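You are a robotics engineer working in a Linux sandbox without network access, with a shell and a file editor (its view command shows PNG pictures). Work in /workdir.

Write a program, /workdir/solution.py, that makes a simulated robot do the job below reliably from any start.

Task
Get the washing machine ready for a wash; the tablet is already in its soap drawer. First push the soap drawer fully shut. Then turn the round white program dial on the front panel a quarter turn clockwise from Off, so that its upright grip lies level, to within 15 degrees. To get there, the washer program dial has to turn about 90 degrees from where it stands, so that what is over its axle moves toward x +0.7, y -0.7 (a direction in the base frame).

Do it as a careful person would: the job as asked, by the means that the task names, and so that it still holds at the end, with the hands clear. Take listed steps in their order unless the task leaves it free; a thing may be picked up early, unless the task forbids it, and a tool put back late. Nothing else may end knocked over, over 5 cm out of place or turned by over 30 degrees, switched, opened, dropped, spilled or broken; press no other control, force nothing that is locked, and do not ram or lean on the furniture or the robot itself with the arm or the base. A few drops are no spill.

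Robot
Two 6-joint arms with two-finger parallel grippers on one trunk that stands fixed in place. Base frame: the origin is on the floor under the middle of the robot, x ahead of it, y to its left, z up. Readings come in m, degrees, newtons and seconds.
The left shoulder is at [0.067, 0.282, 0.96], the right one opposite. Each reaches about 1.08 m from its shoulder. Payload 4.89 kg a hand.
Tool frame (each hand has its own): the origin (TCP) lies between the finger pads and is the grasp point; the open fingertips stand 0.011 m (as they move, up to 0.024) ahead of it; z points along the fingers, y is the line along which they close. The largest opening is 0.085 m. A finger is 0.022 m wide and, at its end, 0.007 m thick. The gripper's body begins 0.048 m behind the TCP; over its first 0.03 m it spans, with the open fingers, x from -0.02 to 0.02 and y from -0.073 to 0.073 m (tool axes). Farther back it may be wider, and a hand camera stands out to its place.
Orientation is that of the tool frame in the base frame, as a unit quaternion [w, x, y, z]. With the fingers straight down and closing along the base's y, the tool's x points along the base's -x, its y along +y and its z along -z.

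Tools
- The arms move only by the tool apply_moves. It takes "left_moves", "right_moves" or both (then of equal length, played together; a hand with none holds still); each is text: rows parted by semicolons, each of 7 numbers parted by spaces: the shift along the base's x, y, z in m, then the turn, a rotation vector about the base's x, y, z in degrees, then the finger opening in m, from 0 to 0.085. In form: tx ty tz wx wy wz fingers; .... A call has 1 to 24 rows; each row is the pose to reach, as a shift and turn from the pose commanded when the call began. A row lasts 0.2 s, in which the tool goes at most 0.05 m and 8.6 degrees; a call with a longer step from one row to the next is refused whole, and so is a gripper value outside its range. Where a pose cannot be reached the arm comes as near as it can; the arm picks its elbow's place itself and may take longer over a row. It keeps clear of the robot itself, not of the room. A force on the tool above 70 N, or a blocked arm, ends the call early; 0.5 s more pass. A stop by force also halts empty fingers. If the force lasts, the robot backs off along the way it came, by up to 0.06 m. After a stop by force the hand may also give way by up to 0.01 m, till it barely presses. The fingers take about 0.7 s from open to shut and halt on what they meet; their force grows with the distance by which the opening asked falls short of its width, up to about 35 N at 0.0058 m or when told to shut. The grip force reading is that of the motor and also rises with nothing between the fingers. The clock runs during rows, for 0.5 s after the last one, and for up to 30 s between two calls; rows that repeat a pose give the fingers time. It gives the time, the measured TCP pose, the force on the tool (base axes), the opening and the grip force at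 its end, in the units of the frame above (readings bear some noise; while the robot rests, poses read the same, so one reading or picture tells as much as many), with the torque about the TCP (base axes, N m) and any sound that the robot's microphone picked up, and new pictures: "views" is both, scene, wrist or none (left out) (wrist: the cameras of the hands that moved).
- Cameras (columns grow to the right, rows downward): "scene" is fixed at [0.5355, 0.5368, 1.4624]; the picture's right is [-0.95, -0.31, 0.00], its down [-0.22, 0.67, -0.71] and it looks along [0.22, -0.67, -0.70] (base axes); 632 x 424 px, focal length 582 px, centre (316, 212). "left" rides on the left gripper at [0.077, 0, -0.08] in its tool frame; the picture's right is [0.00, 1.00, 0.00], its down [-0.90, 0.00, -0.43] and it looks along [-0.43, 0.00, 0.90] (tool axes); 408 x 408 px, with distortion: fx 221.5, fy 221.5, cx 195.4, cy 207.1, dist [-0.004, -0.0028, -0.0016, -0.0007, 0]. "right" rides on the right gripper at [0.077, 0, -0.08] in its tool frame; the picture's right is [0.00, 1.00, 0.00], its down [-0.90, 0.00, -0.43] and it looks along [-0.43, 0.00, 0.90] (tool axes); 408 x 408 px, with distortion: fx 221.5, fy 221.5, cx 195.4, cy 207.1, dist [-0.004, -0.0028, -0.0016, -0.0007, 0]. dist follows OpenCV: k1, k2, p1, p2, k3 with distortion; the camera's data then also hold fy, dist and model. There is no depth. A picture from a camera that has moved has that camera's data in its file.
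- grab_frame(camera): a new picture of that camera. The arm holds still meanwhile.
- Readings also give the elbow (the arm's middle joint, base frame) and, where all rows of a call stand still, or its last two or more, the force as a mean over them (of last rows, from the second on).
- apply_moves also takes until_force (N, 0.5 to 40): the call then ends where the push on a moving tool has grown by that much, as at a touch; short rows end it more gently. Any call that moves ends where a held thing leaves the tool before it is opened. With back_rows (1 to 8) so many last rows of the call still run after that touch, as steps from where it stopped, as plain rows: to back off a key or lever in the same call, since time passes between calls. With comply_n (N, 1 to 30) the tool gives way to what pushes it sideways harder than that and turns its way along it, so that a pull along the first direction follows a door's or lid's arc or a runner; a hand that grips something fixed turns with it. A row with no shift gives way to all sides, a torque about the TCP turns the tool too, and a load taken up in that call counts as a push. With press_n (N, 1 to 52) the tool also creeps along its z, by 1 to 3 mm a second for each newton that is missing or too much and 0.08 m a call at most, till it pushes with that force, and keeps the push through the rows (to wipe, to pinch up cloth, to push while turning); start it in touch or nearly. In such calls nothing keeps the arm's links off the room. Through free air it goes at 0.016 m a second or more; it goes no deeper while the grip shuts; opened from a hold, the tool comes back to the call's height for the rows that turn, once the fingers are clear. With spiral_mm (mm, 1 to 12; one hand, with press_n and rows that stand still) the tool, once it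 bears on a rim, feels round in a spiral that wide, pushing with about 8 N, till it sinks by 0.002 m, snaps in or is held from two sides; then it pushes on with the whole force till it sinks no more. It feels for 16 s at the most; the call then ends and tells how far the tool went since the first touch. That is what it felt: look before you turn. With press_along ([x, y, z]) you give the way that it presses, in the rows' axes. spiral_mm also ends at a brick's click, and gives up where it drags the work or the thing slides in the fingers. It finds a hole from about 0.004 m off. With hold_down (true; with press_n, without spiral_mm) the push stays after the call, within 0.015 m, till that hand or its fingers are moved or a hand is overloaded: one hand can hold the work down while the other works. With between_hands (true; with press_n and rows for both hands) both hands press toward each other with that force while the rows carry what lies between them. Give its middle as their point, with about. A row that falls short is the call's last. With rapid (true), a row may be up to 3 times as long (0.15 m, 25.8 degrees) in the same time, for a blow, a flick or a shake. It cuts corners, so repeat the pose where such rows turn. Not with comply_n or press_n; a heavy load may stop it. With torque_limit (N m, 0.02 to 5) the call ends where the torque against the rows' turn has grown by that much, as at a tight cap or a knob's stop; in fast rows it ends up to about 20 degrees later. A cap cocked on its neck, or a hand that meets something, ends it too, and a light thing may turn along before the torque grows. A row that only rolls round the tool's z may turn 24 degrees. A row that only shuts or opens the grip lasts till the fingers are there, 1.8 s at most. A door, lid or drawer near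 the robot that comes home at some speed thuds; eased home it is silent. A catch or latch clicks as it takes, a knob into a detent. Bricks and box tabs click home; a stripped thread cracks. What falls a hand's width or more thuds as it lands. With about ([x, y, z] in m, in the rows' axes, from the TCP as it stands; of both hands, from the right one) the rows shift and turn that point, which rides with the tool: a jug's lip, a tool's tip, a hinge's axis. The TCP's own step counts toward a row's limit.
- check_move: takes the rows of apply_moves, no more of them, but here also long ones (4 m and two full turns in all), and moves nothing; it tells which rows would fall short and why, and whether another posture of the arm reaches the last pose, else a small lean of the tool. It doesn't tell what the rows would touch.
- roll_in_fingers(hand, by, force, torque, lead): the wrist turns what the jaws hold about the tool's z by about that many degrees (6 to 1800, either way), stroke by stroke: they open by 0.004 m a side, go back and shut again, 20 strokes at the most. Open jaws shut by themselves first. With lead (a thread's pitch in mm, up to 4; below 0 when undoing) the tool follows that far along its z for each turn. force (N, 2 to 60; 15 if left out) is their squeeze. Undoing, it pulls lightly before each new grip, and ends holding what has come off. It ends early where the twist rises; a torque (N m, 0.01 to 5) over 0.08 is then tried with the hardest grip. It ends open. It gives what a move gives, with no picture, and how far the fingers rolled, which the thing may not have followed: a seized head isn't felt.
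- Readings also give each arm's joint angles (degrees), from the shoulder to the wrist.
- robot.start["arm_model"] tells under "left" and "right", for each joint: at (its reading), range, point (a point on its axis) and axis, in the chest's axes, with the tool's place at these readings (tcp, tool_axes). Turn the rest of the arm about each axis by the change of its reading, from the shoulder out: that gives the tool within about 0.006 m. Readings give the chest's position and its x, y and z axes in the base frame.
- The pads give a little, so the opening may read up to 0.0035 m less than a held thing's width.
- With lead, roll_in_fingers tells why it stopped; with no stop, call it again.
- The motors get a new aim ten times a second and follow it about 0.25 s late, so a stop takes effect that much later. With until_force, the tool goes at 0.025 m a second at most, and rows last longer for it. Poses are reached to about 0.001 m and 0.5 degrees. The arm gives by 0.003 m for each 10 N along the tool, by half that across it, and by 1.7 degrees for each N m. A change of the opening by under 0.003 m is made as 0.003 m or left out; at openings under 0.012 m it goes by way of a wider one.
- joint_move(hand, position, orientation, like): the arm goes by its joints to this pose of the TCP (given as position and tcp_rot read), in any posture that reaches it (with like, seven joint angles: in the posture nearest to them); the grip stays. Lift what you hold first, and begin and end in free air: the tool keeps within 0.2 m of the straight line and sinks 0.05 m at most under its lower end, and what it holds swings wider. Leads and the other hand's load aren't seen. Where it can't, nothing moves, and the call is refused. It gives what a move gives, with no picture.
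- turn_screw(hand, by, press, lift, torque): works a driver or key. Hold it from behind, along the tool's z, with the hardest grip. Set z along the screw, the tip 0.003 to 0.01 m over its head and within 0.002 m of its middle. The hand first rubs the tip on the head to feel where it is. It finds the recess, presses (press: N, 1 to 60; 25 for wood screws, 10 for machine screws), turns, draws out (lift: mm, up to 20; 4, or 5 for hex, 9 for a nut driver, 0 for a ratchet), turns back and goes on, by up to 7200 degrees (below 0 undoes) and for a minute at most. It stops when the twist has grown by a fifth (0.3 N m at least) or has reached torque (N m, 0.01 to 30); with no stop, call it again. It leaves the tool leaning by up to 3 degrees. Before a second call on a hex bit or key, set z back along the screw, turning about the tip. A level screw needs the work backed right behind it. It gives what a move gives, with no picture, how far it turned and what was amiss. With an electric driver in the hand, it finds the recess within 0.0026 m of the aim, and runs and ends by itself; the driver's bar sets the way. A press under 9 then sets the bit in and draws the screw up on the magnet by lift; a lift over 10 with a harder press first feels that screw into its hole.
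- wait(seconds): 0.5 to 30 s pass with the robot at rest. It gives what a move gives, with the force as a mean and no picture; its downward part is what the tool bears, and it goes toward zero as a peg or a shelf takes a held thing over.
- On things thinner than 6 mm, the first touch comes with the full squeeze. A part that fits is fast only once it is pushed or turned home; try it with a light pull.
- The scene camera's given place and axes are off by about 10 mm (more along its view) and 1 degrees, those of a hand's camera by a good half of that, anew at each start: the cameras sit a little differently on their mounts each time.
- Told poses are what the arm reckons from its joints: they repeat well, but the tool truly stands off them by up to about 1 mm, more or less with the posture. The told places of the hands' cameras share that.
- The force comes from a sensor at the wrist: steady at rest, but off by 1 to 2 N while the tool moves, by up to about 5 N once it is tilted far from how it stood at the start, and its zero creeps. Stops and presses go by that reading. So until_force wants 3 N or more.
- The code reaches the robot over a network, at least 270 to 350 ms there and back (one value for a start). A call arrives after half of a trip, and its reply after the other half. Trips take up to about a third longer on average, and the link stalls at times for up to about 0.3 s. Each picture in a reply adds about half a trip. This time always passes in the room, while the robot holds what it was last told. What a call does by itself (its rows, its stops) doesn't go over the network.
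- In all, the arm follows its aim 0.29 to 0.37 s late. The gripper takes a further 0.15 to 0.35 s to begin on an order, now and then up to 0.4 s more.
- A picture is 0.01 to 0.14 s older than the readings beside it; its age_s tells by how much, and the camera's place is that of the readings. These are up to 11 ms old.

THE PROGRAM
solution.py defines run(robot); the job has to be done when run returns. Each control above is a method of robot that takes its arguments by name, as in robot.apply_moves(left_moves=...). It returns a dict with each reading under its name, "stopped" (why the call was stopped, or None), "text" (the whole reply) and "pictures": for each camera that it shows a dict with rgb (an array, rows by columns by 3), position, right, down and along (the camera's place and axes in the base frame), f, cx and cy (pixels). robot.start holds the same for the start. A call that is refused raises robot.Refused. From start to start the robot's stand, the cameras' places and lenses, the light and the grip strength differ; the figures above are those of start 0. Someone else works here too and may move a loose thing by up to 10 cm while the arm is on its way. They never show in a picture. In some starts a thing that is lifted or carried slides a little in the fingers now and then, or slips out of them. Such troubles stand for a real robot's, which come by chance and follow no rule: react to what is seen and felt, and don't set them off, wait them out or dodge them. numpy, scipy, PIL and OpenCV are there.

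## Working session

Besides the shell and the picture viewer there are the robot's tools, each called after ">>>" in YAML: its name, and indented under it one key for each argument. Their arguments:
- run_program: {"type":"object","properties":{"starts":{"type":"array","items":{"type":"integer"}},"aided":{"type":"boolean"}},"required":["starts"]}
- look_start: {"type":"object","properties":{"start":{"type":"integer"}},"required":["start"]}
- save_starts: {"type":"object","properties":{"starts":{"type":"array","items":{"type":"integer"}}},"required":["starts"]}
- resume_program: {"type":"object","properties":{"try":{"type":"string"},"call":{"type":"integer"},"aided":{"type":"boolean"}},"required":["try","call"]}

Start 0 reads:
t: 0.0
left_position: [0.5241, 0.3092, 1.0318]
left_tcp_rot: [0.0, -0.001, 1.0, -0.001]
left_wrist_force: [0.0, 0.0, 0.0]
left_wrist_torque: [0.0, 0.0, 0.0]
left_finger_gap: 0.0852
left_grasp_force: 0.0
left_joint angles: [-2.9, -2.5, 0.0, 108.9, 106.4, 89.9, -2.8]
left_elbow: [0.0421, 0.4121, 1.3849]
right_position: [0.5596, -0.2106, 0.9961]
right_tcp_rot: [0.0, 0.0, 1.0, 0.0]
right_wrist_force: [0.0, 0.0, 0.0]
right_wrist_torque: [0.0, 0.0, 0.0]
right_finger_gap: 0.0852
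right_grasp_force: 0.2
right_joint angles: [8.4, 8.1, 0.0, 103.3, 111.4, 90.0, 8.4]
right_elbow: [0.1181, -0.4041, 1.381]
chest position: [-0.0001, -0.0001, 0.96]
chest axes: [[1.0, 0.0, 0.0], [0.0, 1.0, 0.0], [0.0, 0.0, 1.0]]
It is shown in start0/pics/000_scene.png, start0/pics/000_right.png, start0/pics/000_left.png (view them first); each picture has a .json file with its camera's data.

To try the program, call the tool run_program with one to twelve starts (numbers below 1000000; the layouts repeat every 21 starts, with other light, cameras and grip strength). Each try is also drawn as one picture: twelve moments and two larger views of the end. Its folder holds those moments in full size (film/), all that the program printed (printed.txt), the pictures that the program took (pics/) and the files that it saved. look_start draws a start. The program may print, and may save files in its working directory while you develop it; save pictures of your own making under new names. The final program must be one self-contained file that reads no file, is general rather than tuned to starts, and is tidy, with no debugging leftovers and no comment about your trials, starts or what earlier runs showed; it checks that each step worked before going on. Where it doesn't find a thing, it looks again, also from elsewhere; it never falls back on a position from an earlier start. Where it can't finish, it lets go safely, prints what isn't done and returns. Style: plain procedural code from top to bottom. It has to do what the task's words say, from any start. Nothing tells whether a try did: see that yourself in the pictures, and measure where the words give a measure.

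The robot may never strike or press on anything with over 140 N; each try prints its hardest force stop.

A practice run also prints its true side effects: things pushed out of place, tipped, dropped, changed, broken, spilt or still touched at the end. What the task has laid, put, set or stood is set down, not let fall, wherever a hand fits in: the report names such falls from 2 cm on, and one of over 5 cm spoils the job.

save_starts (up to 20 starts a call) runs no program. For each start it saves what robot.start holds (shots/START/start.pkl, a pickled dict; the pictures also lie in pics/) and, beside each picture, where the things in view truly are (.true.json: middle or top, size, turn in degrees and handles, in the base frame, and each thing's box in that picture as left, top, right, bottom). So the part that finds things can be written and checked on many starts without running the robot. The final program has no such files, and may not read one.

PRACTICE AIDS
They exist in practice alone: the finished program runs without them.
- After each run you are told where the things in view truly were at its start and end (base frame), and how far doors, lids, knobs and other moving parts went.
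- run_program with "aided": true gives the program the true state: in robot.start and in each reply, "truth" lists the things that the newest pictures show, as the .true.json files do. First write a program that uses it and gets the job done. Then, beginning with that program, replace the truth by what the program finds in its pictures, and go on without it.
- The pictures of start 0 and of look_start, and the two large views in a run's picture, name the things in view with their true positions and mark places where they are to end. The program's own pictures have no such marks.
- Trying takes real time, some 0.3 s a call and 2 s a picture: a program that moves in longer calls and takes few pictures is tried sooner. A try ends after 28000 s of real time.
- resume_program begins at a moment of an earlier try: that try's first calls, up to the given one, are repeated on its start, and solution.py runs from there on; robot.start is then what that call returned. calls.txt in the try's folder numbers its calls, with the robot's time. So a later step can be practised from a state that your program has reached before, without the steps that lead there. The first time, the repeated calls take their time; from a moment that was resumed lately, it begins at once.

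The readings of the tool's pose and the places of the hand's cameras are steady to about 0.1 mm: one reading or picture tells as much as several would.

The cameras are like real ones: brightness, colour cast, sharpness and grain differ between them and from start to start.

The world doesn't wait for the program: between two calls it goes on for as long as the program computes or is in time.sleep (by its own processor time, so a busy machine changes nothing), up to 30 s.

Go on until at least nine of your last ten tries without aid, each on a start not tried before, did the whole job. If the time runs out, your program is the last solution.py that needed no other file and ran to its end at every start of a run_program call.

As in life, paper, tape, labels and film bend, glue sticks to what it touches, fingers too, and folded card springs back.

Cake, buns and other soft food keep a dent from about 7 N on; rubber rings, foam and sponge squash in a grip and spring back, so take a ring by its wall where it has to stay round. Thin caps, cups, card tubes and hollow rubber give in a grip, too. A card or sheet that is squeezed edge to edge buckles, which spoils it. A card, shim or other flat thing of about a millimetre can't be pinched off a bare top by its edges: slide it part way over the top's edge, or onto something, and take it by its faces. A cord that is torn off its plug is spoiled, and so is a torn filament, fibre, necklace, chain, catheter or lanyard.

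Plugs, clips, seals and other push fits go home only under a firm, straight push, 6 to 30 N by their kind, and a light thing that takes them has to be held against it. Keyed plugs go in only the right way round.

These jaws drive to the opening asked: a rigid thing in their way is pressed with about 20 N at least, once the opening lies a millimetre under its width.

```bash
cd /workdir; ls -laR . | head -60; for f in start0/pics/*.json; do echo $f; cat $f; echo; done
```

```text
.:
total 16
drwxr-xr-x  4 agent agent 4096 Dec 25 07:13 .
drwxr-xr-x 22 root  root  4096 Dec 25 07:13 ..
drwxr-xr-x  2 agent agent 4096 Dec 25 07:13 pics
drwxr-xr-x  3 agent agent 4096 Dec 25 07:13 start0

./pics:
total 8
drwxr-xr-x 2 agent agent 4096 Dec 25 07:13 .
drwxr-xr-x 4 agent agent 4096 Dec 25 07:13 ..

./start0:
total 12
drwxr-xr-x 3 agent agent 4096 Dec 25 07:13 .
drwxr-xr-x 4 agent agent 4096 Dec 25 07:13 ..
drwxr-xr-x 2 agent agent 4096 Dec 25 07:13 pics

./start0/pics:
total 968
drwxr-xr-x 2 agent agent   4096 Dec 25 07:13 .
drwxr-xr-x 3 agent agent   4096 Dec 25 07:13 ..
-rw-r--r-- 1 agent agent    276 Jan  1  1970 000_left.json
-rw-r--r-- 1 agent agent 310830 Jan  1  1970 000_left.png
-rw-r--r-- 1 agent agent    273 Jan  1  1970 000_right.json
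-rw-r--r-- 1 agent agent 243664 Jan  1  1970 000_right.png
-rw-r--r-- 1 agent agent    198 Jan  1  1970 000_scene.json
-rw-r--r-- 1 agent agent 411889 Jan  1  1970 000_scene.png
start0/pics/000_left.json
{"position": [0.4476, 0.3088, 1.1114], "right": [-0.0021, 1.0, -0.0006], "down": [0.9026, 0.0021, 0.4303], "along": [0.4303, 0.0003, -0.9026], "f": 221.5, "cx": 195.4, "cy": 207.1, "fy": 221.5, "dist": [-0.004, -0.0028, -0.0016, -0.0007, 0], "model": "radial", "age_s": 0.068}
start0/pics/000_right.json
{"position": [0.4821, -0.211, 1.075], "right": [-0.0001, 1.0, -0.0001], "down": [0.9026, 0.0002, 0.4304], "along": [0.4304, -0.0, -0.9026], "f": 221.5, "cx": 195.4, "cy": 207.1, "fy": 221.5, "dist": [-0.004, -0.0028, -0.0016, -0.0007, 0], "model": "radial", "age_s": 0.072}
start0/pics/000_scene.json
{"position": [0.5355, 0.5368, 1.4624], "right": [-0.9498, -0.3128, 0.0], "down": [-0.2205, 0.6696, -0.7092], "along": [0.2218, -0.6736, -0.705], "f": 582.5, "cx": 316.0, "cy": 212.0, "age_s": 0.091}
```

View /workdir/start0/pics/000_scene.png

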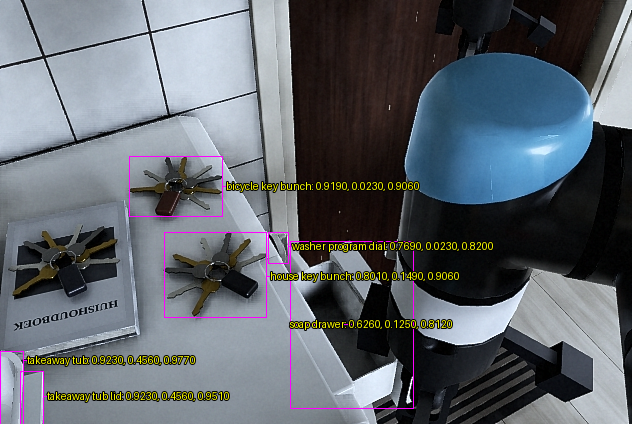

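View /workdir/start0/pics/000_right.png

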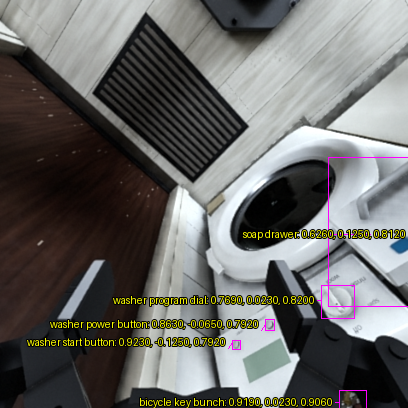

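View /workdir/start0/pics/000_left.png

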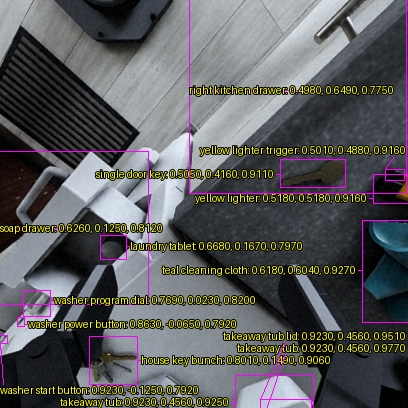

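>>> save_starts:
  starts: [0,1,2,3,4,5,6,7,8,9,10,11,12,13,14,15,16,17,18,19]

```text
shots/0: start.pkl, pics/000_scene.true.json, pics/000_right.true.json, pics/000_left.true.json
shots/1: start.pkl, pics/000_scene.true.json, pics/000_right.true.json, pics/000_left.true.json
shots/2: start.pkl, pics/000_scene.true.json, pics/000_right.true.json, pics/000_left.true.json
shots/3: start.pkl, pics/000_scene.true.json, pics/000_right.true.json, pics/000_left.true.json
shots/4: start.pkl, pics/000_scene.true.json, pics/000_right.true.json, pics/000_left.true.json
shots/5: start.pkl, pics/000_scene.true.json, pics/000_right.true.json, pics/000_left.true.json
shots/6: start.pkl, pics/000_scene.true.json, pics/000_right.true.json, pics/000_left.true.json
shots/7: start.pkl, pics/000_scene.true.json, pics/000_right.true.json, pics/000_left.true.json
shots/8: start.pkl, pics/000_scene.true.json, pics/000_right.true.json, pics/000_left.true.json
shots/9: start.pkl, pics/000_scene.true.json, pics/000_right.true.json, pics/000_left.true.json
shots/10: start.pkl, pics/000_scene.true.json, pics/000_right.true.json, pics/000_left.true.json
shots/11: start.pkl, pics/000_scene.true.json, pics/000_right.true.json, pics/000_left.true.json
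shots/12: start.pkl, pics/000_scene.true.json, pics/000_right.true.json, pics/000_left.true.json
shots/13: start.pkl, pics/000_scene.true.json, pics/000_right.true.json, pics/000_left.true.json
shots/14: start.pkl, pics/000_scene.true.json, pics/000_right.true.json, pics/000_left.true.json
shots/15: start.pkl, pics/000_scene.true.json, pics/000_right.true.json, pics/000_left.true.json
shots/16: start.pkl, pics/000_scene.true.json, pics/000_right.true.json, pics/000_left.true.json
shots/17: start.pkl, pics/000_scene.true.json, pics/000_right.true.json, pics/000_left.true.json
shots/18: start.pkl, pics/000_scene.true.json, pics/000_right.true.json, pics/000_left.true.json
shots/19: start.pkl, pics/000_scene.true.json, pics/000_right.true.json, pics/000_left.true.json
```

>>> save_starts:
  starts: [20,21,22,23,24,25,26,27,28,29,30,31,32,33,34,35,36,37,38,39]

```text
shots/20: start.pkl, pics/000_scene.true.json, pics/000_right.true.json, pics/000_left.true.json
shots/21: start.pkl, pics/000_scene.true.json, pics/000_right.true.json, pics/000_left.true.json
shots/22: start.pkl, pics/000_scene.true.json, pics/000_right.true.json, pics/000_left.true.json
shots/23: start.pkl, pics/000_scene.true.json, pics/000_right.true.json, pics/000_left.true.json
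shots/24: start.pkl, pics/000_scene.true.json, pics/000_right.true.json, pics/000_left.true.json
shots/25: start.pkl, pics/000_scene.true.json, pics/000_right.true.json, pics/000_left.true.json
shots/26: start.pkl, pics/000_scene.true.json, pics/000_right.true.json, pics/000_left.true.json
shots/27: start.pkl, pics/000_scene.true.json, pics/000_right.true.json, pics/000_left.true.json
shots/28: start.pkl, pics/000_scene.true.json, pics/000_right.true.json, pics/000_left.true.json
shots/29: start.pkl, pics/000_scene.true.json, pics/000_right.true.json, pics/000_left.true.json
shots/30: start.pkl, pics/000_scene.true.json, pics/000_right.true.json, pics/000_left.true.json
shots/31: start.pkl, pics/000_scene.true.json, pics/000_right.true.json, pics/000_left.true.json
shots/32: start.pkl, pics/000_scene.true.json, pics/000_right.true.json, pics/000_left.true.json
shots/33: start.pkl, pics/000_scene.true.json, pics/000_right.true.json, pics/000_left.true.json
shots/34: start.pkl, pics/000_scene.true.json, pics/000_right.true.json, pics/000_left.true.json
shots/35: start.pkl, pics/000_scene.true.json, pics/000_right.true.json, pics/000_left.true.json
shots/36: start.pkl, pics/000_scene.true.json, pics/000_right.true.json, pics/000_left.true.json
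shots/37: start.pkl, pics/000_scene.true.json, pics/000_right.true.json, pics/000_left.true.json
shots/38: start.pkl, pics/000_scene.true.json, pics/000_right.true.json, pics/000_left.true.json
shots/39: start.pkl, pics/000_scene.true.json, pics/000_right.true.json, pics/000_left.true.json
```

```bash
cd /workdir; ls -R shots/0; for f in shots/0/pics/*.true.json; do echo $f; cat $f; echo; done; python3 -c "
import pickle
d=pickle.load(open('shots/0/start.pkl','rb'))
for k,v in d.items():
    if k=='pictures':
        for c,p in v.items(): print(c,{a:(b if a!='rgb' else b.shape) for a,b in p.items()})
    else: print(k,':',v)
"; nproc; free -g; python3 -c "import cv2,scipy,numpy;print(cv2.__version__,scipy.__version__,numpy.__version__)"; pip list 2>/dev/null
```

```text
shots/0:
pics
start.pkl

shots/0/pics:
000_left.json
000_left.png
000_left.true.json
000_right.json
000_right.png
000_right.true.json
000_scene.json
000_scene.png
000_scene.true.json
shots/0/pics/000_left.true.json
{"time_s": 0.0, "things": [{"name": "soap drawer", "centre": [0.626, 0.125, 0.812], "handles": [[0.566, 0.062, 0.794]], "moves": "slides", "axis": [-0.71, -0.71, 0.0], "now": 0.1, "shut_open": [0.0, 0.17], "box": [-8, 151, 148, 304]}, {"name": "washer program dial", "centre": [0.769, 0.023, 0.82], "handles": [[0.765, 0.018, 0.82]], "moves": "turns", "axis": [0.71, 0.71, 0.0], "pivot": [0.775, 0.029, 0.82], "now": 0.0, "shut_open": [0.0, 300.0], "box": [23, 290, 50, 316]}, {"name": "single door key", "centre": [0.505, 0.416, 0.911], "size": [0.058, 0.023, 0.002], "yaw": -75.0, "tilt": 0, "foot_top_z": [0.91, 0.912], "box": [280, 159, 345, 187]}, {"name": "yellow lighter trigger", "centre": [0.501, 0.488, 0.916], "handles": [[0.5, 0.483, 0.916]], "moves": "slides", "axis": [0.29, 0.96, 0.0], "now":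 -0.0, "shut_open": [0.0, 0.004], "box": [385, 169, 404, 180]}, {"name": "yellow lighter", "centre": [0.518, 0.518, 0.916], "size": [0.08, 0.022, 0.012], "yaw": -107.0, "tilt": 0, "foot_top_z": [0.91, 0.922], "box": [373, 174, 413, 203]}, {"name": "laundry tablet", "centre": [0.668, 0.167, 0.797], "size": [0.038, 0.038, 0.018], "yaw": -45.0, "tilt": 0, "foot_top_z": [0.788, 0.806], "box": [100, 235, 126, 259]}, {"name": "teal cleaning cloth", "centre": [0.618, 0.604, 0.927], "corners": [[0.696, 0.676, 0.935], [0.554, 0.714, 0.913], [0.551, 0.486, 0.913], [0.617, 0.484, 0.935]], "top_z": 0.96, "own_corners": [[0.67, 0.622, 0.913], [0.617, 0.484, 0.935], [0.551, 0.486, 0.913], [0.554, 0.714, 0.913]], "lies_open": 0.39, "box": [362, 220, 412, 322]}, {"name": "house key bunch", "centre": [0.801, 0.149, 0.906], "size": [0.132, 0.122, 0.012], "yaw": -104.0, "tilt": 0, "foot_top_z": [0.9, 0.912], "box": [89, 336, 137, 384]}, {"name": "washer power button", "centre": [0.863, -0.065, 0.792], "handles": [[0.861, -0.067, 0.792]], "moves": "slides", "axis": [0.71, 0.71, 0.0], "now": -0.0, "shut_open": [0.0, 0.003], "box": [17, 317, 24, 326]}, {"name": "washer start button", "centre": [0.923, -0.125, 0.792], "handles": [[0.921, -0.127, 0.792]], "moves": "slides", "axis": [0.71, 0.71, 0.0], "now": -0.0, "shut_open": [0.0, 0.003], "box": [-1, 335, 7, 343]}, {"name": "right kitchen drawer", "centre": [0.498, 0.649, 0.775], "handles": [[0.316, 0.503, 0.829]], "moves": "slides", "axis": [-0.71, -0.71, 0.0], "now": 0.0, "shut_open": [0.0, 0.38], "box": [189, -12, 406, 193]}, {"name": "takeaway tub", "centre": [0.923, 0.456, 0.977], "size": [0.17, 0.118, 0.05], "yaw": 35.0, "tilt": 0, "foot_top_z": [0.952, 1.002], "box": [264, 415, 307, 423]}, {"name": "takeaway tub lid", "centre": [0.923,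 0.456, 0.951], "size": [0.182, 0.13, 0.002], "yaw": 35.0, "tilt": 0, "foot_top_z": [0.95, 0.952], "box": [260, 399, 311, 423]}, {"name": "takeaway tub", "centre": [0.923, 0.456, 0.925], "size": [0.17, 0.118, 0.05], "yaw": 35.0, "tilt": 0, "foot_top_z": [0.9, 0.95], "box": [235, 375, 313, 414]}, {"name": "bicycle key bunch", "centre": [0.919, 0.023, 0.906], "size": [0.132, 0.122, 0.012], "yaw": -170.0, "tilt": 0, "foot_top_z": [0.9, 0.912]}]}
shots/0/pics/000_right.true.json
{"time_s": 0.0, "things": [{"name": "soap drawer", "centre": [0.626, 0.125, 0.812], "handles": [[0.566, 0.062, 0.794]], "moves": "slides", "axis": [-0.71, -0.71, 0.0], "now": 0.1, "shut_open": [0.0, 0.17], "box": [328, 157, 413, 306]}, {"name": "washer program dial", "centre": [0.769, 0.023, 0.82], "handles": [[0.765, 0.018, 0.82]], "moves": "turns", "axis": [0.71, 0.71, 0.0], "pivot": [0.775, 0.029, 0.82], "now": 0.0, "shut_open": [0.0, 300.0], "box": [321, 285, 354, 318]}, {"name": "single door key", "centre": [0.505, 0.416, 0.911], "size": [0.058, 0.023, 0.002], "yaw": -75.0, "tilt": 0, "foot_top_z": [0.91, 0.912]}, {"name": "yellow lighter trigger", "centre": [0.501, 0.488, 0.916], "handles": [[0.5, 0.483, 0.916]], "moves": "slides", "axis": [0.29, 0.96, 0.0], "now": -0.0, "shut_open": [0.0, 0.004]}, {"name": "yellow lighter", "centre": [0.518, 0.518, 0.916], "size": [0.08, 0.022, 0.012], "yaw": -107.0, "tilt": 0, "foot_top_z": [0.91, 0.922]}, {"name": "laundry tablet", "centre": [0.668, 0.167, 0.797], "size": [0.038, 0.038, 0.018], "yaw": -45.0, "tilt": 0, "foot_top_z": [0.788, 0.806]}, {"name": "teal cleaning cloth", "centre": [0.618, 0.604, 0.927], "corners": [[0.696, 0.676, 0.935], [0.554, 0.714, 0.913], [0.551, 0.486, 0.913], [0.617, 0.484, 0.935]], "top_z": 0.96, "own_corners": [[0.67, 0.622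, 0.913], [0.617, 0.484, 0.935], [0.551, 0.486, 0.913], [0.554, 0.714, 0.913]], "lies_open": 0.39}, {"name": "house key bunch", "centre": [0.801, 0.149, 0.906], "size": [0.132, 0.122, 0.012], "yaw": -104.0, "tilt": 0, "foot_top_z": [0.9, 0.912]}, {"name": "washer power button", "centre": [0.863, -0.065, 0.792], "handles": [[0.861, -0.067, 0.792]], "moves": "slides", "axis": [0.71, 0.71, 0.0], "now": -0.0, "shut_open": [0.0, 0.003], "box": [265, 319, 274, 330]}, {"name": "washer start button", "centre": [0.923, -0.125, 0.792], "handles": [[0.921, -0.127, 0.792]], "moves": "slides", "axis": [0.71, 0.71, 0.0], "now": -0.0, "shut_open": [0.0, 0.003], "box": [232, 340, 240, 349]}, {"name": "right kitchen drawer", "centre": [0.498, 0.649, 0.775], "handles": [[0.316, 0.503, 0.829]], "moves": "slides", "axis": [-0.71, -0.71, 0.0], "now": 0.0, "shut_open": [0.0, 0.38]}, {"name": "takeaway tub", "centre": [0.923, 0.456, 0.977], "size": [0.17, 0.118, 0.05], "yaw": 35.0, "tilt": 0, "foot_top_z": [0.952, 1.002]}, {"name": "takeaway tub lid", "centre": [0.923, 0.456, 0.951], "size": [0.182, 0.13, 0.002], "yaw": 35.0, "tilt": 0, "foot_top_z": [0.95, 0.952]}, {"name": "takeaway tub", "centre": [0.923, 0.456, 0.925], "size": [0.17, 0.118, 0.05], "yaw": 35.0, "tilt": 0, "foot_top_z": [0.9, 0.95]}, {"name": "bicycle key bunch", "centre": [0.919, 0.023, 0.906], "size": [0.132, 0.122, 0.012], "yaw": -170.0, "tilt": 0, "foot_top_z": [0.9, 0.912], "box": [339, 390, 366, 422]}]}
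shots/0/pics/000_scene.true.json
{"time_s": 0.0, "things": [{"name": "soap drawer", "centre": [0.626, 0.125, 0.812], "handles": [[0.566, 0.062, 0.794]], "moves": "slides", "axis": [-0.71, -0.71, 0.0], "now": 0.1, "shut_open": [0.0, 0.17], "box": [290, 241, 413, 408]}, {"name": "washer program dial", "centre": [0.769, 0.023, 0.82], "handles": [[0.765, 0.018, 0.82]], "moves": "turns", "axis": [0.71, 0.71, 0.0], "pivot": [0.775, 0.029, 0.82], "now": 0.0, "shut_open": [0.0, 300.0], "box": [268, 232, 288, 263]}, {"name": "single door key", "centre": [0.505, 0.416, 0.911], "size": [0.058, 0.023, 0.002], "yaw": -75.0, "tilt": 0, "foot_top_z": [0.91, 0.912]}, {"name": "yellow lighter trigger", "centre": [0.501, 0.488, 0.916], "handles": [[0.5, 0.483, 0.916]], "moves": "slides", "axis": [0.29, 0.96, 0.0], "now": -0.0, "shut_open": [0.0, 0.004]}, {"name": "yellow lighter", "centre": [0.518, 0.518, 0.916], "size": [0.08, 0.022, 0.012], "yaw": -107.0, "tilt": 0, "foot_top_z": [0.91, 0.922]}, {"name": "laundry tablet", "centre": [0.668, 0.167, 0.797], "size": [0.038, 0.038, 0.018], "yaw": -45.0, "tilt": 0, "foot_top_z": [0.788, 0.806]}, {"name": "teal cleaning cloth", "centre": [0.618, 0.604, 0.927], "corners": [[0.696, 0.676, 0.935], [0.554, 0.714, 0.913], [0.551, 0.486, 0.913], [0.617, 0.484, 0.935]], "top_z": 0.96, "own_corners": [[0.67, 0.622, 0.913], [0.617, 0.484, 0.935], [0.551, 0.486, 0.913], [0.554, 0.714, 0.913]], "lies_open": 0.39}, {"name": "house key bunch", "centre": [0.801, 0.149, 0.906], "size": [0.132, 0.122, 0.012], "yaw": -104.0, "tilt": 0, "foot_top_z": [0.9, 0.912], "box": [164, 232, 266, 317]}, {"name": "washer power button", "centre": [0.863, -0.065, 0.792], "handles": [[0.861, -0.067, 0.792]], "moves": "slides", "axis": [0.71, 0.71, 0.0], "now": -0.0, "shut_open":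 [0.0, 0.003]}, {"name": "washer start button", "centre": [0.923, -0.125, 0.792], "handles": [[0.921, -0.127, 0.792]], "moves": "slides", "axis": [0.71, 0.71, 0.0], "now": -0.0, "shut_open": [0.0, 0.003]}, {"name": "right kitchen drawer", "centre": [0.498, 0.649, 0.775], "handles": [[0.316, 0.503, 0.829]], "moves": "slides", "axis": [-0.71, -0.71, 0.0], "now": 0.0, "shut_open": [0.0, 0.38]}, {"name": "takeaway tub", "centre": [0.923, 0.456, 0.977], "size": [0.17, 0.118, 0.05], "yaw": 35.0, "tilt": 0, "foot_top_z": [0.952, 1.002], "box": [0, 351, 23, 424]}, {"name": "takeaway tub lid", "centre": [0.923, 0.456, 0.951], "size": [0.182, 0.13, 0.002], "yaw": 35.0, "tilt": 0, "foot_top_z": [0.95, 0.952], "box": [20, 371, 43, 424]}, {"name": "takeaway tub", "centre": [0.923, 0.456, 0.925], "size": [0.17, 0.118, 0.05], "yaw": 35.0, "tilt": 0, "foot_top_z": [0.9, 0.95]}, {"name": "bicycle key bunch", "centre": [0.919, 0.023, 0.906], "size": [0.132, 0.122, 0.012], "yaw": -170.0, "tilt": 0, "foot_top_z": [0.9, 0.912], "box": [129, 156, 222, 216]}]}
stopped : None
text : t: 0.0
left_position: [0.5241, 0.3092, 1.0318]
left_tcp_rot: [0.0, -0.001, 1.0, -0.001]
left_wrist_force: [0.0, 0.0, 0.0]
left_wrist_torque: [0.0, 0.0, 0.0]
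left_finger_gap: 0.0852
left_grasp_force: 0.0
left_joint angles: [-2.9, -2.5, 0.0, 108.9, 106.4, 89.9, -2.8]
left_elbow: [0.0421, 0.4121, 1.3849]
right_position: [0.5596, -0.2106, 0.9961]
right_tcp_rot: [0.0, 0.0, 1.0, 0.0]
right_wrist_force: [0.0, 0.0, 0.0]
right_wrist_torque: [0.0, 0.0, 0.0]
right_finger_gap: 0.0852
right_grasp_force: 0.2
right_joint angles: [8.4, 8.1, 0.0, 103.3, 111.4, 90.0, 8.4]
right_elbow: [0.1181, -0.4041, 1.381]
chest position: [-0.0001, -0.0001, 0.96]
chest axes: [[1.0, 0.0, 0.0], [0.0, 1.0, 0.0], [0.0, 0.0, 1.0]]
t : 0.0
left_position : [0.5241, 0.3092, 1.0318]
left_tcp_rot : [0.0, -0.001, 1.0, -0.001]
left_wrist_force : [0.0, 0.0, 0.0]
left_wrist_torque : [0.0, 0.0, 0.0]
left_finger_gap : 0.0852
left_grasp_force : 0.0
left_joint angles : [-2.9, -2.5, 0.0, 108.9, 106.4, 89.9, -2.8]
left_elbow : [0.0421, 0.4121, 1.3849]
right_position : [0.5596, -0.2106, 0.9961]
right_tcp_rot : [0.0, 0.0, 1.0, 0.0]
right_wrist_force : [0.0, 0.0, 0.0]
right_wrist_torque : [0.0, 0.0, 0.0]
right_finger_gap : 0.0852
right_grasp_force : 0.2
right_joint angles : [8.4, 8.1, 0.0, 103.3, 111.4, 90.0, 8.4]
right_elbow : [0.1181, -0.4041, 1.381]
chest position : [-0.0001, -0.0001, 0.96]
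chest axes : [[1.0, 0.0, 0.0], [0.0, 1.0, 0.0], [0.0, 0.0, 1.0]]
scene {'position': array([0.5355, 0.5368, 1.4624]), 'right': array([-0.9498, -0.3128,  0.    ]), 'down': array([-0.2205,  0.6696, -0.7092]), 'along': array([ 0.2218, -0.6736, -0.705 ]), 'f': 582.5, 'cx': 316.0, 'cy': 212.0, 'age_s': 0.091, 'rgb': (424, 632, 3)}
right {'position': array([ 0.4821, -0.211 ,  1.075 ]), 'right': array([-1.e-04,  1.e+00, -1.e-04]), 'down': array([9.026e-01, 2.000e-04, 4.304e-01]), 'along': array([ 0.4304, -0.    , -0.9026]), 'f': 221.5, 'cx': 195.4, 'cy': 207.1, 'fy': 221.5, 'dist': array([-0.004 , -0.0028, -0.0016, -0.0007,  0.    ]), 'model': 'radial', 'age_s': 0.072, 'rgb': (408, 408, 3)}
left {'position': array([0.4476, 0.3088, 1.1114]), 'right': array([-2.1e-03,  1.0e+00, -6.0e-04]), 'down': array([0.9026, 0.0021, 0.4303]), 'along': array([ 4.303e-01,  3.000e-04, -9.026e-01]), 'f': 221.5, 'cx': 195.4, 'cy': 207.1, 'fy': 221.5, 'dist': array([-0.004 , -0.0028, -0.0016, -0.0007,  0.    ]), 'model': 'radial', 'age_s': 0.068, 'rgb': (408, 408, 3)}
arm_model : {'left': {'at': [-2.9, -2.47, 0.0, 108.88, 106.4, 89.94, -2.78], 'range': [[-170.0, 170.0], [-95.0, 112.0], [0.0, 0.0], [2.0, 164.0], [-66.0, 273.0], [-170.0, 170.0], [-175.0, 175.0]], 'point': [[0.06, 0.42, 0.0], [0.067, 0.2822, 0.0], [0.067, 0.2822, 0.0], [0.0421, 0.4121, 0.4246], [0.4176, 0.4311, 0.3138], [0.424, 0.3043, 0.3138], [0.5239, 0.3092, 0.2138]], 'axis': [[0.0, 0.0, -1.0], [-0.0506, 0.9987, 0.0], [0.0, 0.0, 0.0], [-0.0506, 0.9987, 0.0], [0.0506, -0.9987, 0.0], [0.9987, 0.0506, -0.0001], [0.0001, 0.001, 1.0]], 'slides': [False, False, False, False, False, False, False], 'tcp': [0.5239, 0.3091, 0.0718], 'tool_axes': [[-1.0, -0.0022, 0.0001], [-0.0022, 1.0, -0.001], [-0.0001, -0.001, -1.0]]}, 'right': {'at': [8.42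, 8.11, 0.0, 103.25, 111.36, 90.0, 8.43], 'range': [[-170.0, 170.0], [-95.0, 112.0], [0.0, 0.0], [2.0, 164.0], [-66.0, 273.0], [-170.0, 170.0], [-175.0, 175.0]], 'point': [[0.06, -0.42, 0.0], [0.0398, -0.2835, 0.0], [0.0398, -0.2835, 0.0], [0.1183, -0.4043, 0.4208], [0.4794, -0.3508, 0.278], [0.4608, -0.2252, 0.278], [0.5597, -0.2106, 0.178]], 'axis': [[0.0, 0.0, 1.0], [-0.1465, 0.9892, 0.0], [0.0, 0.0, 0.0], [-0.1465, 0.9892, 0.0], [0.1465, -0.9892, 0.0], [-0.9892, -0.1465, 0.0], [0.0, -0.0001, -1.0]], 'slides': [False, False, False, False, False, False, False], 'tcp': [0.5597, -0.2106, 0.036], 'tool_axes': [[-1.0, 0.0001, 0.0], [0.0001, 1.0, -0.0001], [0.0, -0.0001, -1.0]]}}
2
               total        used        free      shared  buff/cache   available
Mem:               3           0           3           0           0           3
Swap:              0           0           0
4.12.0 1.16.1 2.3.5
```

```bash
cd /workdir; mkdir -p dev; cat > dev/summ.py <<'E'
import json,pickle,sys,numpy as np,glob,os
for s in sorted(int(x) for x in os.listdir('shots')):
    d=pickle.load(open(f'shots/{s}/start.pkl','rb'))
    T={}
    for c in ['scene','left','right']:
        for t in json.load(open(f'shots/{s}/pics/000_{c}.true.json'))['things']: T[t['name']]=t
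    a=T.get('soap drawer');b=T.get('washer program dial');p=T.get('washer power button');q=T.get('washer start button')
    print(s,'drw',a and (a['centre'],a['handles'],a['axis'],a['now'],a['shut_open']),'dial',b and (b['pivot'],b['handles'],b['now']),'pow',p and p['centre'],q and q['centre'])
    print('     L',d['left_position'],'R',d['right_position'],d['chest position'],'cam',d['pictures']['scene']['position'],d['pictures']['left']['f'],d['pictures']['left']['rgb'].shape)
E
python3 dev/summ.py
cat > dev/mont.py <<'E'
import pickle,sys,numpy as np,cv2
ss=[int(x) for x in sys.argv[2:]]
rows=[]
for s in ss:
    d=pickle.load(open(f'shots/{s}/start.pkl','rb'))
    ims=[]
    for c in ['scene','left','right']:
        im=d['pictures'][c]['rgb']; h=400
        im=cv2.resize(im,(int(im.shape[1]*h/im.shape[0]),h),interpolation=cv2.INTER_AREA)
        ims.append(im)
    r=np.hstack(ims).copy(); cv2.putText(r,str(s),(5,25),0,0.9,(255,0,0),2); rows.append(r)
W=max(r.shape[1] for r in rows)
rows=[np.pad(r,((0,0),(0,W-r.shape[1]),(0,0))) for r in rows]
cv2.imwrite(sys.argv[1],np.vstack(rows)[:,:,::-1])
E
python3 dev/mont.py dev/m0.png 0 1 2 3; python3 dev/mont.py dev/m1.png 4 5 6 7
```

```text
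0 drw ([0.626, 0.125, 0.812], [[0.566, 0.062, 0.794]], [-0.71, -0.71, 0.0], 0.1, [0.0, 0.17]) dial ([0.775, 0.029, 0.82], [[0.765, 0.018, 0.82]], 0.0) pow [0.863, -0.065, 0.792] [0.923, -0.125, 0.792]
     L [0.5241, 0.3092, 1.0318] R [0.5596, -0.2106, 0.9961] [-0.0001, -0.0001, 0.96] cam [0.5355 0.5368 1.4624] 221.5 (408, 408, 3)
1 drw ([0.732, 0.16, 0.812], [[0.672, 0.098, 0.794]], [-0.71, -0.71, 0.0], 0.1, [0.0, 0.17]) dial ([0.881, 0.064, 0.82], [[0.871, 0.053, 0.82]], 0.0) pow [0.969, -0.03, 0.792] None
     L [0.6714, 0.4034, 1.0396] R [0.6438, -0.2285, 1.004] [0.0001, -0.0, 0.96] cam [0.2849 0.6436 1.3146] 221.5 (408, 408, 3)
2 drw ([0.697, 0.125, 0.812], [[0.636, 0.062, 0.794]], [-0.71, -0.71, 0.0], 0.1, [0.0, 0.17]) dial ([0.846, 0.029, 0.82], [[0.835, 0.018, 0.82]], 0.0) pow None None
     L [0.6069, 0.2137, 1.0678] R [0.5835, -0.2757, 0.9819] [-0.0, -0.0001, 0.9599] cam [0.6872 0.5199 1.4195] 221.5 (408, 408, 3)
3 drw ([0.626, 0.125, 0.812], [[0.566, 0.062, 0.794]], [-0.71, -0.71, 0.0], 0.1, [0.0, 0.17]) dial ([0.775, 0.029, 0.82], [[0.765, 0.018, 0.82]], 0.0) pow [0.863, -0.065, 0.792] [0.923, -0.125, 0.792]
     L [0.55, 0.2998, 1.0778] R [0.5922, -0.1982, 1.0296] [0.0001, 0.0, 0.96] cam [-0.238   0.9591  1.7824] 221.5 (408, 408, 3)
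4 drw ([0.732, 0.16, 0.812], [[0.672, 0.098, 0.794]], [-0.71, -0.71, 0.0], 0.1, [0.0, 0.17]) dial ([0.881, 0.064, 0.82], [[0.871, 0.053, 0.82]], 0.0) pow [0.969, -0.03, 0.792] [1.029, -0.09, 0.792]
     L [0.6257, 0.399, 1.0095] R [0.6471, -0.1554, 0.9833] [-0.0, 0.0002, 0.96] cam [0.2422 0.5849 1.3336] 221.5 (408, 408, 3)
5 drw ([0.697, 0.125, 0.812], [[0.636, 0.062, 0.794]], [-0.71, -0.71, 0.0], 0.1, [0.0, 0.17]) dial ([0.846, 0.029, 0.82], [[0.835, 0.018, 0.82]], 0.0) pow [0.933, -0.065, 0.792] [0.993, -0.125, 0.792]
     L [0.6264, 0.372, 1.0139] R [0.6576, -0.234, 1.0272] [0.0002, -0.0001, 0.9601] cam [0.3632 0.4288 1.5399] 221.5 (408, 408, 3)
6 drw ([0.626, 0.125, 0.812], [[0.566, 0.062, 0.794]], [-0.71, -0.71, 0.0], 0.1, [0.0, 0.17]) dial ([0.775, 0.029, 0.82], [[0.765, 0.018, 0.82]], 0.0) pow [0.863, -0.065, 0.792] None
     L [0.6744, 0.3234, 1.0297] R [0.5285, -0.1868, 1.0184] [0.0001, -0.0001, 0.9599] cam [0.7211 0.0173 1.65  ] 221.5 (408, 408, 3)
7 drw ([0.732, 0.16, 0.812], [[0.672, 0.098, 0.794]], [-0.71, -0.71, 0.0], 0.1, [0.0, 0.17]) dial ([0.881, 0.064, 0.82], [[0.871, 0.053, 0.82]], 0.0) pow None None
     L [0.6485, 0.2917, 1.0059] R [0.5457, -0.1286, 1.0413] [0.0, -0.0, 0.96] cam [0.6411 0.5174 1.4779] 221.5 (408, 408, 3)
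8 drw ([0.697, 0.125, 0.812], [[0.636, 0.062, 0.794]], [-0.71, -0.71, 0.0], 0.1, [0.0, 0.17]) dial ([0.846, 0.029, 0.82], [[0.835, 0.018, 0.82]], 0.0) pow None None
     L [0.5101, 0.2311, 1.02] R [0.5877, -0.2882, 1.0497] [0.0001, 0.0001, 0.9602] cam [0.6032 0.4736 1.5199] 221.5 (408, 408, 3)
9 drw ([0.626, 0.125, 0.812], [[0.566, 0.062, 0.794]], [-0.71, -0.71, 0.0], 0.1, [0.0, 0.17]) dial ([0.775, 0.029, 0.82], [[0.765, 0.018, 0.82]], 0.0) pow [0.863, -0.065, 0.792] [0.923, -0.125, 0.792]
     L [0.5356, 0.3202, 1.0241] R [0.5738, -0.174, 1.0345] [-0.0001, 0.0, 0.9599] cam [ 0.8352 -0.2698  1.4977] 221.5 (408, 408, 3)
10 drw ([0.732, 0.16, 0.812], [[0.672, 0.098, 0.794]], [-0.71, -0.71, 0.0], 0.1, [0.0, 0.17]) dial ([0.881, 0.064, 0.82], [[0.871, 0.053, 0.82]], 0.0) pow [0.969, -0.03, 0.792] [1.029, -0.09, 0.792]
     L [0.621, 0.2894, 0.9829] R [0.6586, -0.1457, 0.9948] [-0.0001, 0.0001, 0.9601] cam [1.0617 0.0382 1.5065] 221.5 (408, 408, 3)
11 drw ([0.697, 0.125, 0.812], [[0.636, 0.062, 0.794]], [-0.71, -0.71, 0.0], 0.1, [0.0, 0.17]) dial ([0.846, 0.029, 0.82], [[0.835, 0.018, 0.82]], 0.0) pow None None
     L [0.5657, 0.3105, 0.9727] R [0.5323, -0.1759, 1.0771] [-0.0, -0.0001, 0.96] cam [ 0.6534 -0.4363  1.4914] 221.5 (408, 408, 3)
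12 drw ([0.732, 0.16, 0.812], [[0.672, 0.098, 0.794]], [-0.71, -0.71, 0.0], 0.1, [0.0, 0.17]) dial ([0.881, 0.064, 0.82], [[0.871, 0.053, 0.82]], 0.0) pow None None
     L [0.6481, 0.3852, 1.0761] R [0.6459, -0.2313, 1.0371] [-0.0, -0.0, 0.96] cam [0.2046 0.573  1.3337] 221.5 (408, 408, 3)
13 drw ([0.697, 0.125, 0.812], [[0.636, 0.062, 0.794]], [-0.71, -0.71, 0.0], 0.1, [0.0, 0.17]) dial ([0.846, 0.029, 0.82], [[0.835, 0.018, 0.82]], 0.0) pow None None
     L [0.6875, 0.2697, 1.0541] R [0.58, -0.1946, 1.0749] [-0.0001, 0.0, 0.9602] cam [0.364  0.5592 1.3657] 221.5 (408, 408, 3)
14 drw ([0.732, 0.16, 0.812], [[0.672, 0.098, 0.794]], [-0.71, -0.71, 0.0], 0.1, [0.0, 0.17]) dial ([0.881, 0.064, 0.82], [[0.871, 0.053, 0.82]], 0.0) pow [0.969, -0.03, 0.792] None
     L [0.5188, 0.2118, 1.0335] R [0.649, -0.2185, 0.9984] [0.0001, -0.0001, 0.9601] cam [1.0616 0.1071 1.5065] 221.5 (408, 408, 3)
15 drw ([0.697, 0.125, 0.812], [[0.636, 0.062, 0.794]], [-0.71, -0.71, 0.0], 0.1, [0.0, 0.17]) dial ([0.846, 0.029, 0.82], [[0.835, 0.018, 0.82]], 0.0) pow [0.933, -0.065, 0.792] None
     L [0.6549, 0.3048, 1.0168] R [0.6237, -0.2966, 0.986] [-0.0001, -0.0001, 0.96] cam [0.3737 0.3476 1.5504] 221.5 (408, 408, 3)
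16 drw ([0.697, 0.125, 0.812], [[0.636, 0.062, 0.794]], [-0.71, -0.71, 0.0], 0.1, [0.0, 0.17]) dial ([0.846, 0.029, 0.82], [[0.835, 0.018, 0.82]], 0.0) pow [0.933, -0.065, 0.792] [0.993, -0.125, 0.792]
     L [0.6741, 0.3599, 1.0624] R [0.6678, -0.2616, 0.9901] [0.0, -0.0002, 0.9599] cam [0.2519 0.569  1.3225] 221.5 (408, 408, 3)
17 drw ([0.697, 0.125, 0.812], [[0.636, 0.062, 0.794]], [-0.71, -0.71, 0.0], 0.1, [0.0, 0.17]) dial ([0.846, 0.029, 0.82], [[0.835, 0.018, 0.82]], 0.0) pow [0.933, -0.065, 0.792] None
     L [0.6669, 0.2454, 1.0326] R [0.6087, -0.231, 1.0191] [0.0001, -0.0002, 0.9601] cam [0.4127 0.5689 1.3466] 221.5 (408, 408, 3)
18 drw ([0.697, 0.125, 0.812], [[0.636, 0.062, 0.794]], [-0.71, -0.71, 0.0], 0.1, [0.0, 0.17]) dial ([0.846, 0.029, 0.82], [[0.835, 0.018, 0.82]], 0.0) pow [0.933, -0.065, 0.792] [0.993, -0.125, 0.792]
     L [0.5783, 0.2975, 1.0245] R [0.6091, -0.2453, 0.9923] [0.0001, -0.0001, 0.96] cam [1.017  0.0765 1.5233] 221.5 (408, 408, 3)
19 drw ([0.697, 0.125, 0.812], [[0.636, 0.062, 0.794]], [-0.71, -0.71, 0.0], 0.1, [0.0, 0.17]) dial ([0.846, 0.029, 0.82], [[0.835, 0.018, 0.82]], 0.0) pow [0.933, -0.065, 0.792] [0.993, -0.125, 0.792]
     L [0.646, 0.3175, 0.9905] R [0.721, -0.2937, 0.9798] [-0.0001, -0.0, 0.9601] cam [0.033  0.7023 1.4983] 221.5 (408, 408, 3)
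20 drw ([0.697, 0.125, 0.812], [[0.636, 0.062, 0.794]], [-0.71, -0.71, 0.0], 0.1, [0.0, 0.17]) dial ([0.846, 0.029, 0.82], [[0.835, 0.018, 0.82]], 0.0) pow None None
     L [0.6218, 0.3433, 1.0036] R [0.5641, -0.1978, 1.0284] [-0.0, 0.0001, 0.9599] cam [-0.0853  0.7041  1.4569] 221.5 (408, 408, 3)
21 drw ([0.626, 0.125, 0.812], [[0.566, 0.062, 0.794]], [-0.71, -0.71, 0.0], 0.1, [0.0, 0.17]) dial ([0.775, 0.029, 0.82], [[0.765, 0.018, 0.82]], 0.0) pow [0.863, -0.065, 0.792] None
     L [0.702, 0.2561, 0.9881] R [0.5169, -0.2167, 1.0658] [0.0001, -0.0001, 0.9599] cam [0.2771 0.6145 1.3426] 221.5 (408, 408, 3)
22 drw ([0.732, 0.16, 0.812], [[0.672, 0.098, 0.794]], [-0.71, -0.71, 0.0], 0.1, [0.0, 0.17]) dial ([0.881, 0.064, 0.82], [[0.871, 0.053, 0.82]], 0.0) pow None None
     L [0.6371, 0.2854, 1.0602] R [0.54, -0.1494, 1.0773] [-0.0001, 0.0001, 0.96] cam [0.1283 0.7298 1.5925] 221.5 (408, 408, 3)
23 drw ([0.697, 0.125, 0.812], [[0.636, 0.062, 0.794]], [-0.71, -0.71, 0.0], 0.1, [0.0, 0.17]) dial ([0.846, 0.029, 0.82], [[0.835, 0.018, 0.82]], 0.0) pow None [0.993, -0.125, 0.792]
     L [0.5253, 0.1955, 1.0362] R [0.6592, -0.2891, 1.0231] [0.0001, 0.0001, 0.9598] cam [0.6386 0.4666 1.4913] 221.5 (408, 408, 3)
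24 drw ([0.626, 0.125, 0.812], [[0.566, 0.062, 0.794]], [-0.71, -0.71, 0.0], 0.1, [0.0, 0.17]) dial ([0.775, 0.029, 0.82], [[0.765, 0.018, 0.82]], 0.0) pow [0.863, -0.065, 0.792] None
     L [0.5938, 0.2139, 1.0356] R [0.5548, -0.2489, 1.0612] [0.0, -0.0, 0.96] cam [0.1645 0.4977 1.3086] 221.5 (408, 408, 3)
25 drw ([0.732, 0.16, 0.812], [[0.672, 0.098, 0.794]], [-0.71, -0.71, 0.0], 0.1, [0.0, 0.17]) dial ([0.881, 0.064, 0.82], [[0.871, 0.054, 0.82]], 0.0) pow None None
     L [0.554, 0.3196, 1.0387] R [0.673, -0.2505, 1.0478] [-0.0001, -0.0, 0.96] cam [0.4448 0.6722 1.3316] 221.5 (408, 408, 3)
26 drw ([0.697, 0.125, 0.812], [[0.636, 0.062, 0.794]], [-0.71, -0.71, 0.0], 0.1, [0.0, 0.17]) dial ([0.846, 0.029, 0.82], [[0.835, 0.018, 0.82]], 0.0) pow None None
     L [0.6407, 0.3581, 1.0271] R [0.5308, -0.1804, 1.0271] [0.0002, -0.0001, 0.9599] cam [0.1402 0.4816 1.8384] 221.5 (408, 408, 3)
27 drw ([0.626, 0.125, 0.812], [[0.566, 0.062, 0.794]], [-0.71, -0.71, 0.0], 0.1, [0.0, 0.17]) dial ([0.775, 0.029, 0.82], [[0.765, 0.018, 0.82]], 0.0) pow [0.863, -0.065, 0.792] None
     L [0.7141, 0.3155, 1.0124] R [0.5251, -0.1956, 0.9745] [-0.0, 0.0, 0.9599] cam [0.0139 0.764  1.5467] 221.5 (408, 408, 3)
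28 drw ([0.732, 0.16, 0.812], [[0.672, 0.098, 0.794]], [-0.71, -0.71, 0.0], 0.1, [0.0, 0.17]) dial ([0.881, 0.064, 0.82], [[0.871, 0.053, 0.82]], 0.0) pow None None
     L [0.6651, 0.3167, 1.0014] R [0.5472, -0.1221, 1.0309] [0.0001, -0.0001, 0.96] cam [0.1482 0.5074 1.7556] 221.5 (408, 408, 3)
29 drw ([0.697, 0.125, 0.812], [[0.636, 0.062, 0.794]], [-0.71, -0.71, 0.0], 0.1, [0.0, 0.17]) dial ([0.846, 0.029, 0.82], [[0.835, 0.018, 0.82]], 0.0) pow [0.933, -0.065, 0.792] [0.993, -0.125, 0.792]
     L [0.6911, 0.2587, 0.9928] R [0.6503, -0.2277, 1.0028] [-0.0001, 0.0001, 0.9599] cam [0.6835 0.2788 1.61  ] 221.5 (408, 408, 3)
30 drw ([0.626, 0.125, 0.812], [[0.566, 0.062, 0.794]], [-0.71, -0.71, 0.0], 0.1, [0.0, 0.17]) dial ([0.775, 0.029, 0.82], [[0.765, 0.018, 0.82]], 0.0) pow None None
     L [0.5833, 0.2929, 0.9967] R [0.5095, -0.2335, 1.0733] [-0.0001, -0.0001, 0.9598] cam [0.6702 0.0186 1.6671] 221.5 (408, 408, 3)
31 drw ([0.732, 0.16, 0.812], [[0.672, 0.098, 0.794]], [-0.71, -0.71, 0.0], 0.1, [0.0, 0.17]) dial ([0.881, 0.064, 0.82], [[0.871, 0.053, 0.82]], 0.0) pow [0.969, -0.03, 0.792] None
     L [0.6542, 0.3916, 1.0747] R [0.6114, -0.1449, 1.032] [0.0, 0.0001, 0.9599] cam [0.3822 0.6877 1.3339] 221.5 (408, 408, 3)
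32 drw ([0.697, 0.125, 0.812], [[0.636, 0.062, 0.794]], [-0.71, -0.71, 0.0], 0.1, [0.0, 0.17]) dial ([0.846, 0.029, 0.82], [[0.835, 0.018, 0.82]], 0.0) pow [0.933, -0.065, 0.792] [0.993, -0.125, 0.792]
     L [0.623, 0.3084, 0.9922] R [0.6444, -0.2423, 1.0254] [0.0001, 0.0002, 0.9599] cam [0.2807 0.3544 1.4872] 221.5 (408, 408, 3)
33 drw ([0.732, 0.16, 0.812], [[0.672, 0.098, 0.794]], [-0.71, -0.71, 0.0], 0.1, [0.0, 0.17]) dial ([0.881, 0.064, 0.82], [[0.871, 0.053, 0.82]], 0.0) pow None None
     L [0.6434, 0.3727, 1.0523] R [0.6181, -0.2441, 1.0562] [0.0001, 0.0, 0.9601] cam [0.267  0.6101 1.3358] 221.5 (408, 408, 3)
34 drw ([0.697, 0.125, 0.812], [[0.636, 0.062, 0.794]], [-0.71, -0.71, 0.0], 0.1, [0.0, 0.17]) dial ([0.846, 0.029, 0.82], [[0.835, 0.018, 0.82]], 0.0) pow None None
     L [0.6315, 0.3378, 0.9684] R [0.5389, -0.1543, 1.0699] [-0.0, -0.0001, 0.9598] cam [ 0.8127 -0.3038  1.5268] 221.5 (408, 408, 3)
35 drw ([0.732, 0.16, 0.812], [[0.672, 0.098, 0.794]], [-0.71, -0.71, 0.0], 0.1, [0.0, 0.17]) dial ([0.881, 0.064, 0.82], [[0.871, 0.053, 0.82]], 0.0) pow None None
     L [0.5572, 0.3063, 1.0135] R [0.5285, -0.186, 1.0203] [-0.0, 0.0001, 0.9599] cam [0.6094 0.6328 1.4207] 221.5 (408, 408, 3)
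36 drw ([0.697, 0.125, 0.812], [[0.636, 0.062, 0.794]], [-0.71, -0.71, 0.0], 0.1, [0.0, 0.17]) dial ([0.846, 0.029, 0.82], [[0.835, 0.018, 0.82]], 0.0) pow None None
     L [0.5217, 0.2041, 0.9982] R [0.615, -0.2982, 1.0727] [-0.0001, -0.0, 0.96] cam [0.5673 0.528  1.461 ] 221.5 (408, 408, 3)
37 drw ([0.697, 0.125, 0.812], [[0.636, 0.062, 0.794]], [-0.71, -0.71, 0.0], 0.1, [0.0, 0.17]) dial ([0.846, 0.029, 0.82], [[0.835, 0.018, 0.82]], 0.0) pow [0.933, -0.065, 0.792] [0.993, -0.125, 0.792]
     L [0.7264, 0.3153, 0.9713] R [0.6415, -0.1864, 1.0293] [-0.0002, 0.0, 0.96] cam [0.3787 0.4141 1.5038] 221.5 (408, 408, 3)
38 drw ([0.697, 0.125, 0.812], [[0.636, 0.062, 0.794]], [-0.71, -0.71, 0.0], 0.1, [0.0, 0.17]) dial ([0.846, 0.029, 0.82], [[0.835, 0.018, 0.82]], 0.0) pow [0.933, -0.065, 0.792] [0.993, -0.125, 0.792]
     L [0.6464, 0.3128, 0.9861] R [0.6868, -0.2476, 1.0323] [-0.0001, 0.0, 0.96] cam [0.3379 0.3752 1.4935] 221.5 (408, 408, 3)
39 drw ([0.697, 0.125, 0.812], [[0.636, 0.062, 0.794]], [-0.71, -0.71, 0.0], 0.1, [0.0, 0.17]) dial ([0.846, 0.029, 0.82], [[0.835, 0.018, 0.82]], 0.0) pow [0.933, -0.065, 0.792] [0.993, -0.125, 0.792]
     L [0.6767, 0.2508, 1.0013] R [0.7131, -0.294, 0.9885] [-0.0001, -0.0, 0.9599] cam [0.0564 0.7104 1.486 ] 221.5 (408, 408, 3)
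```

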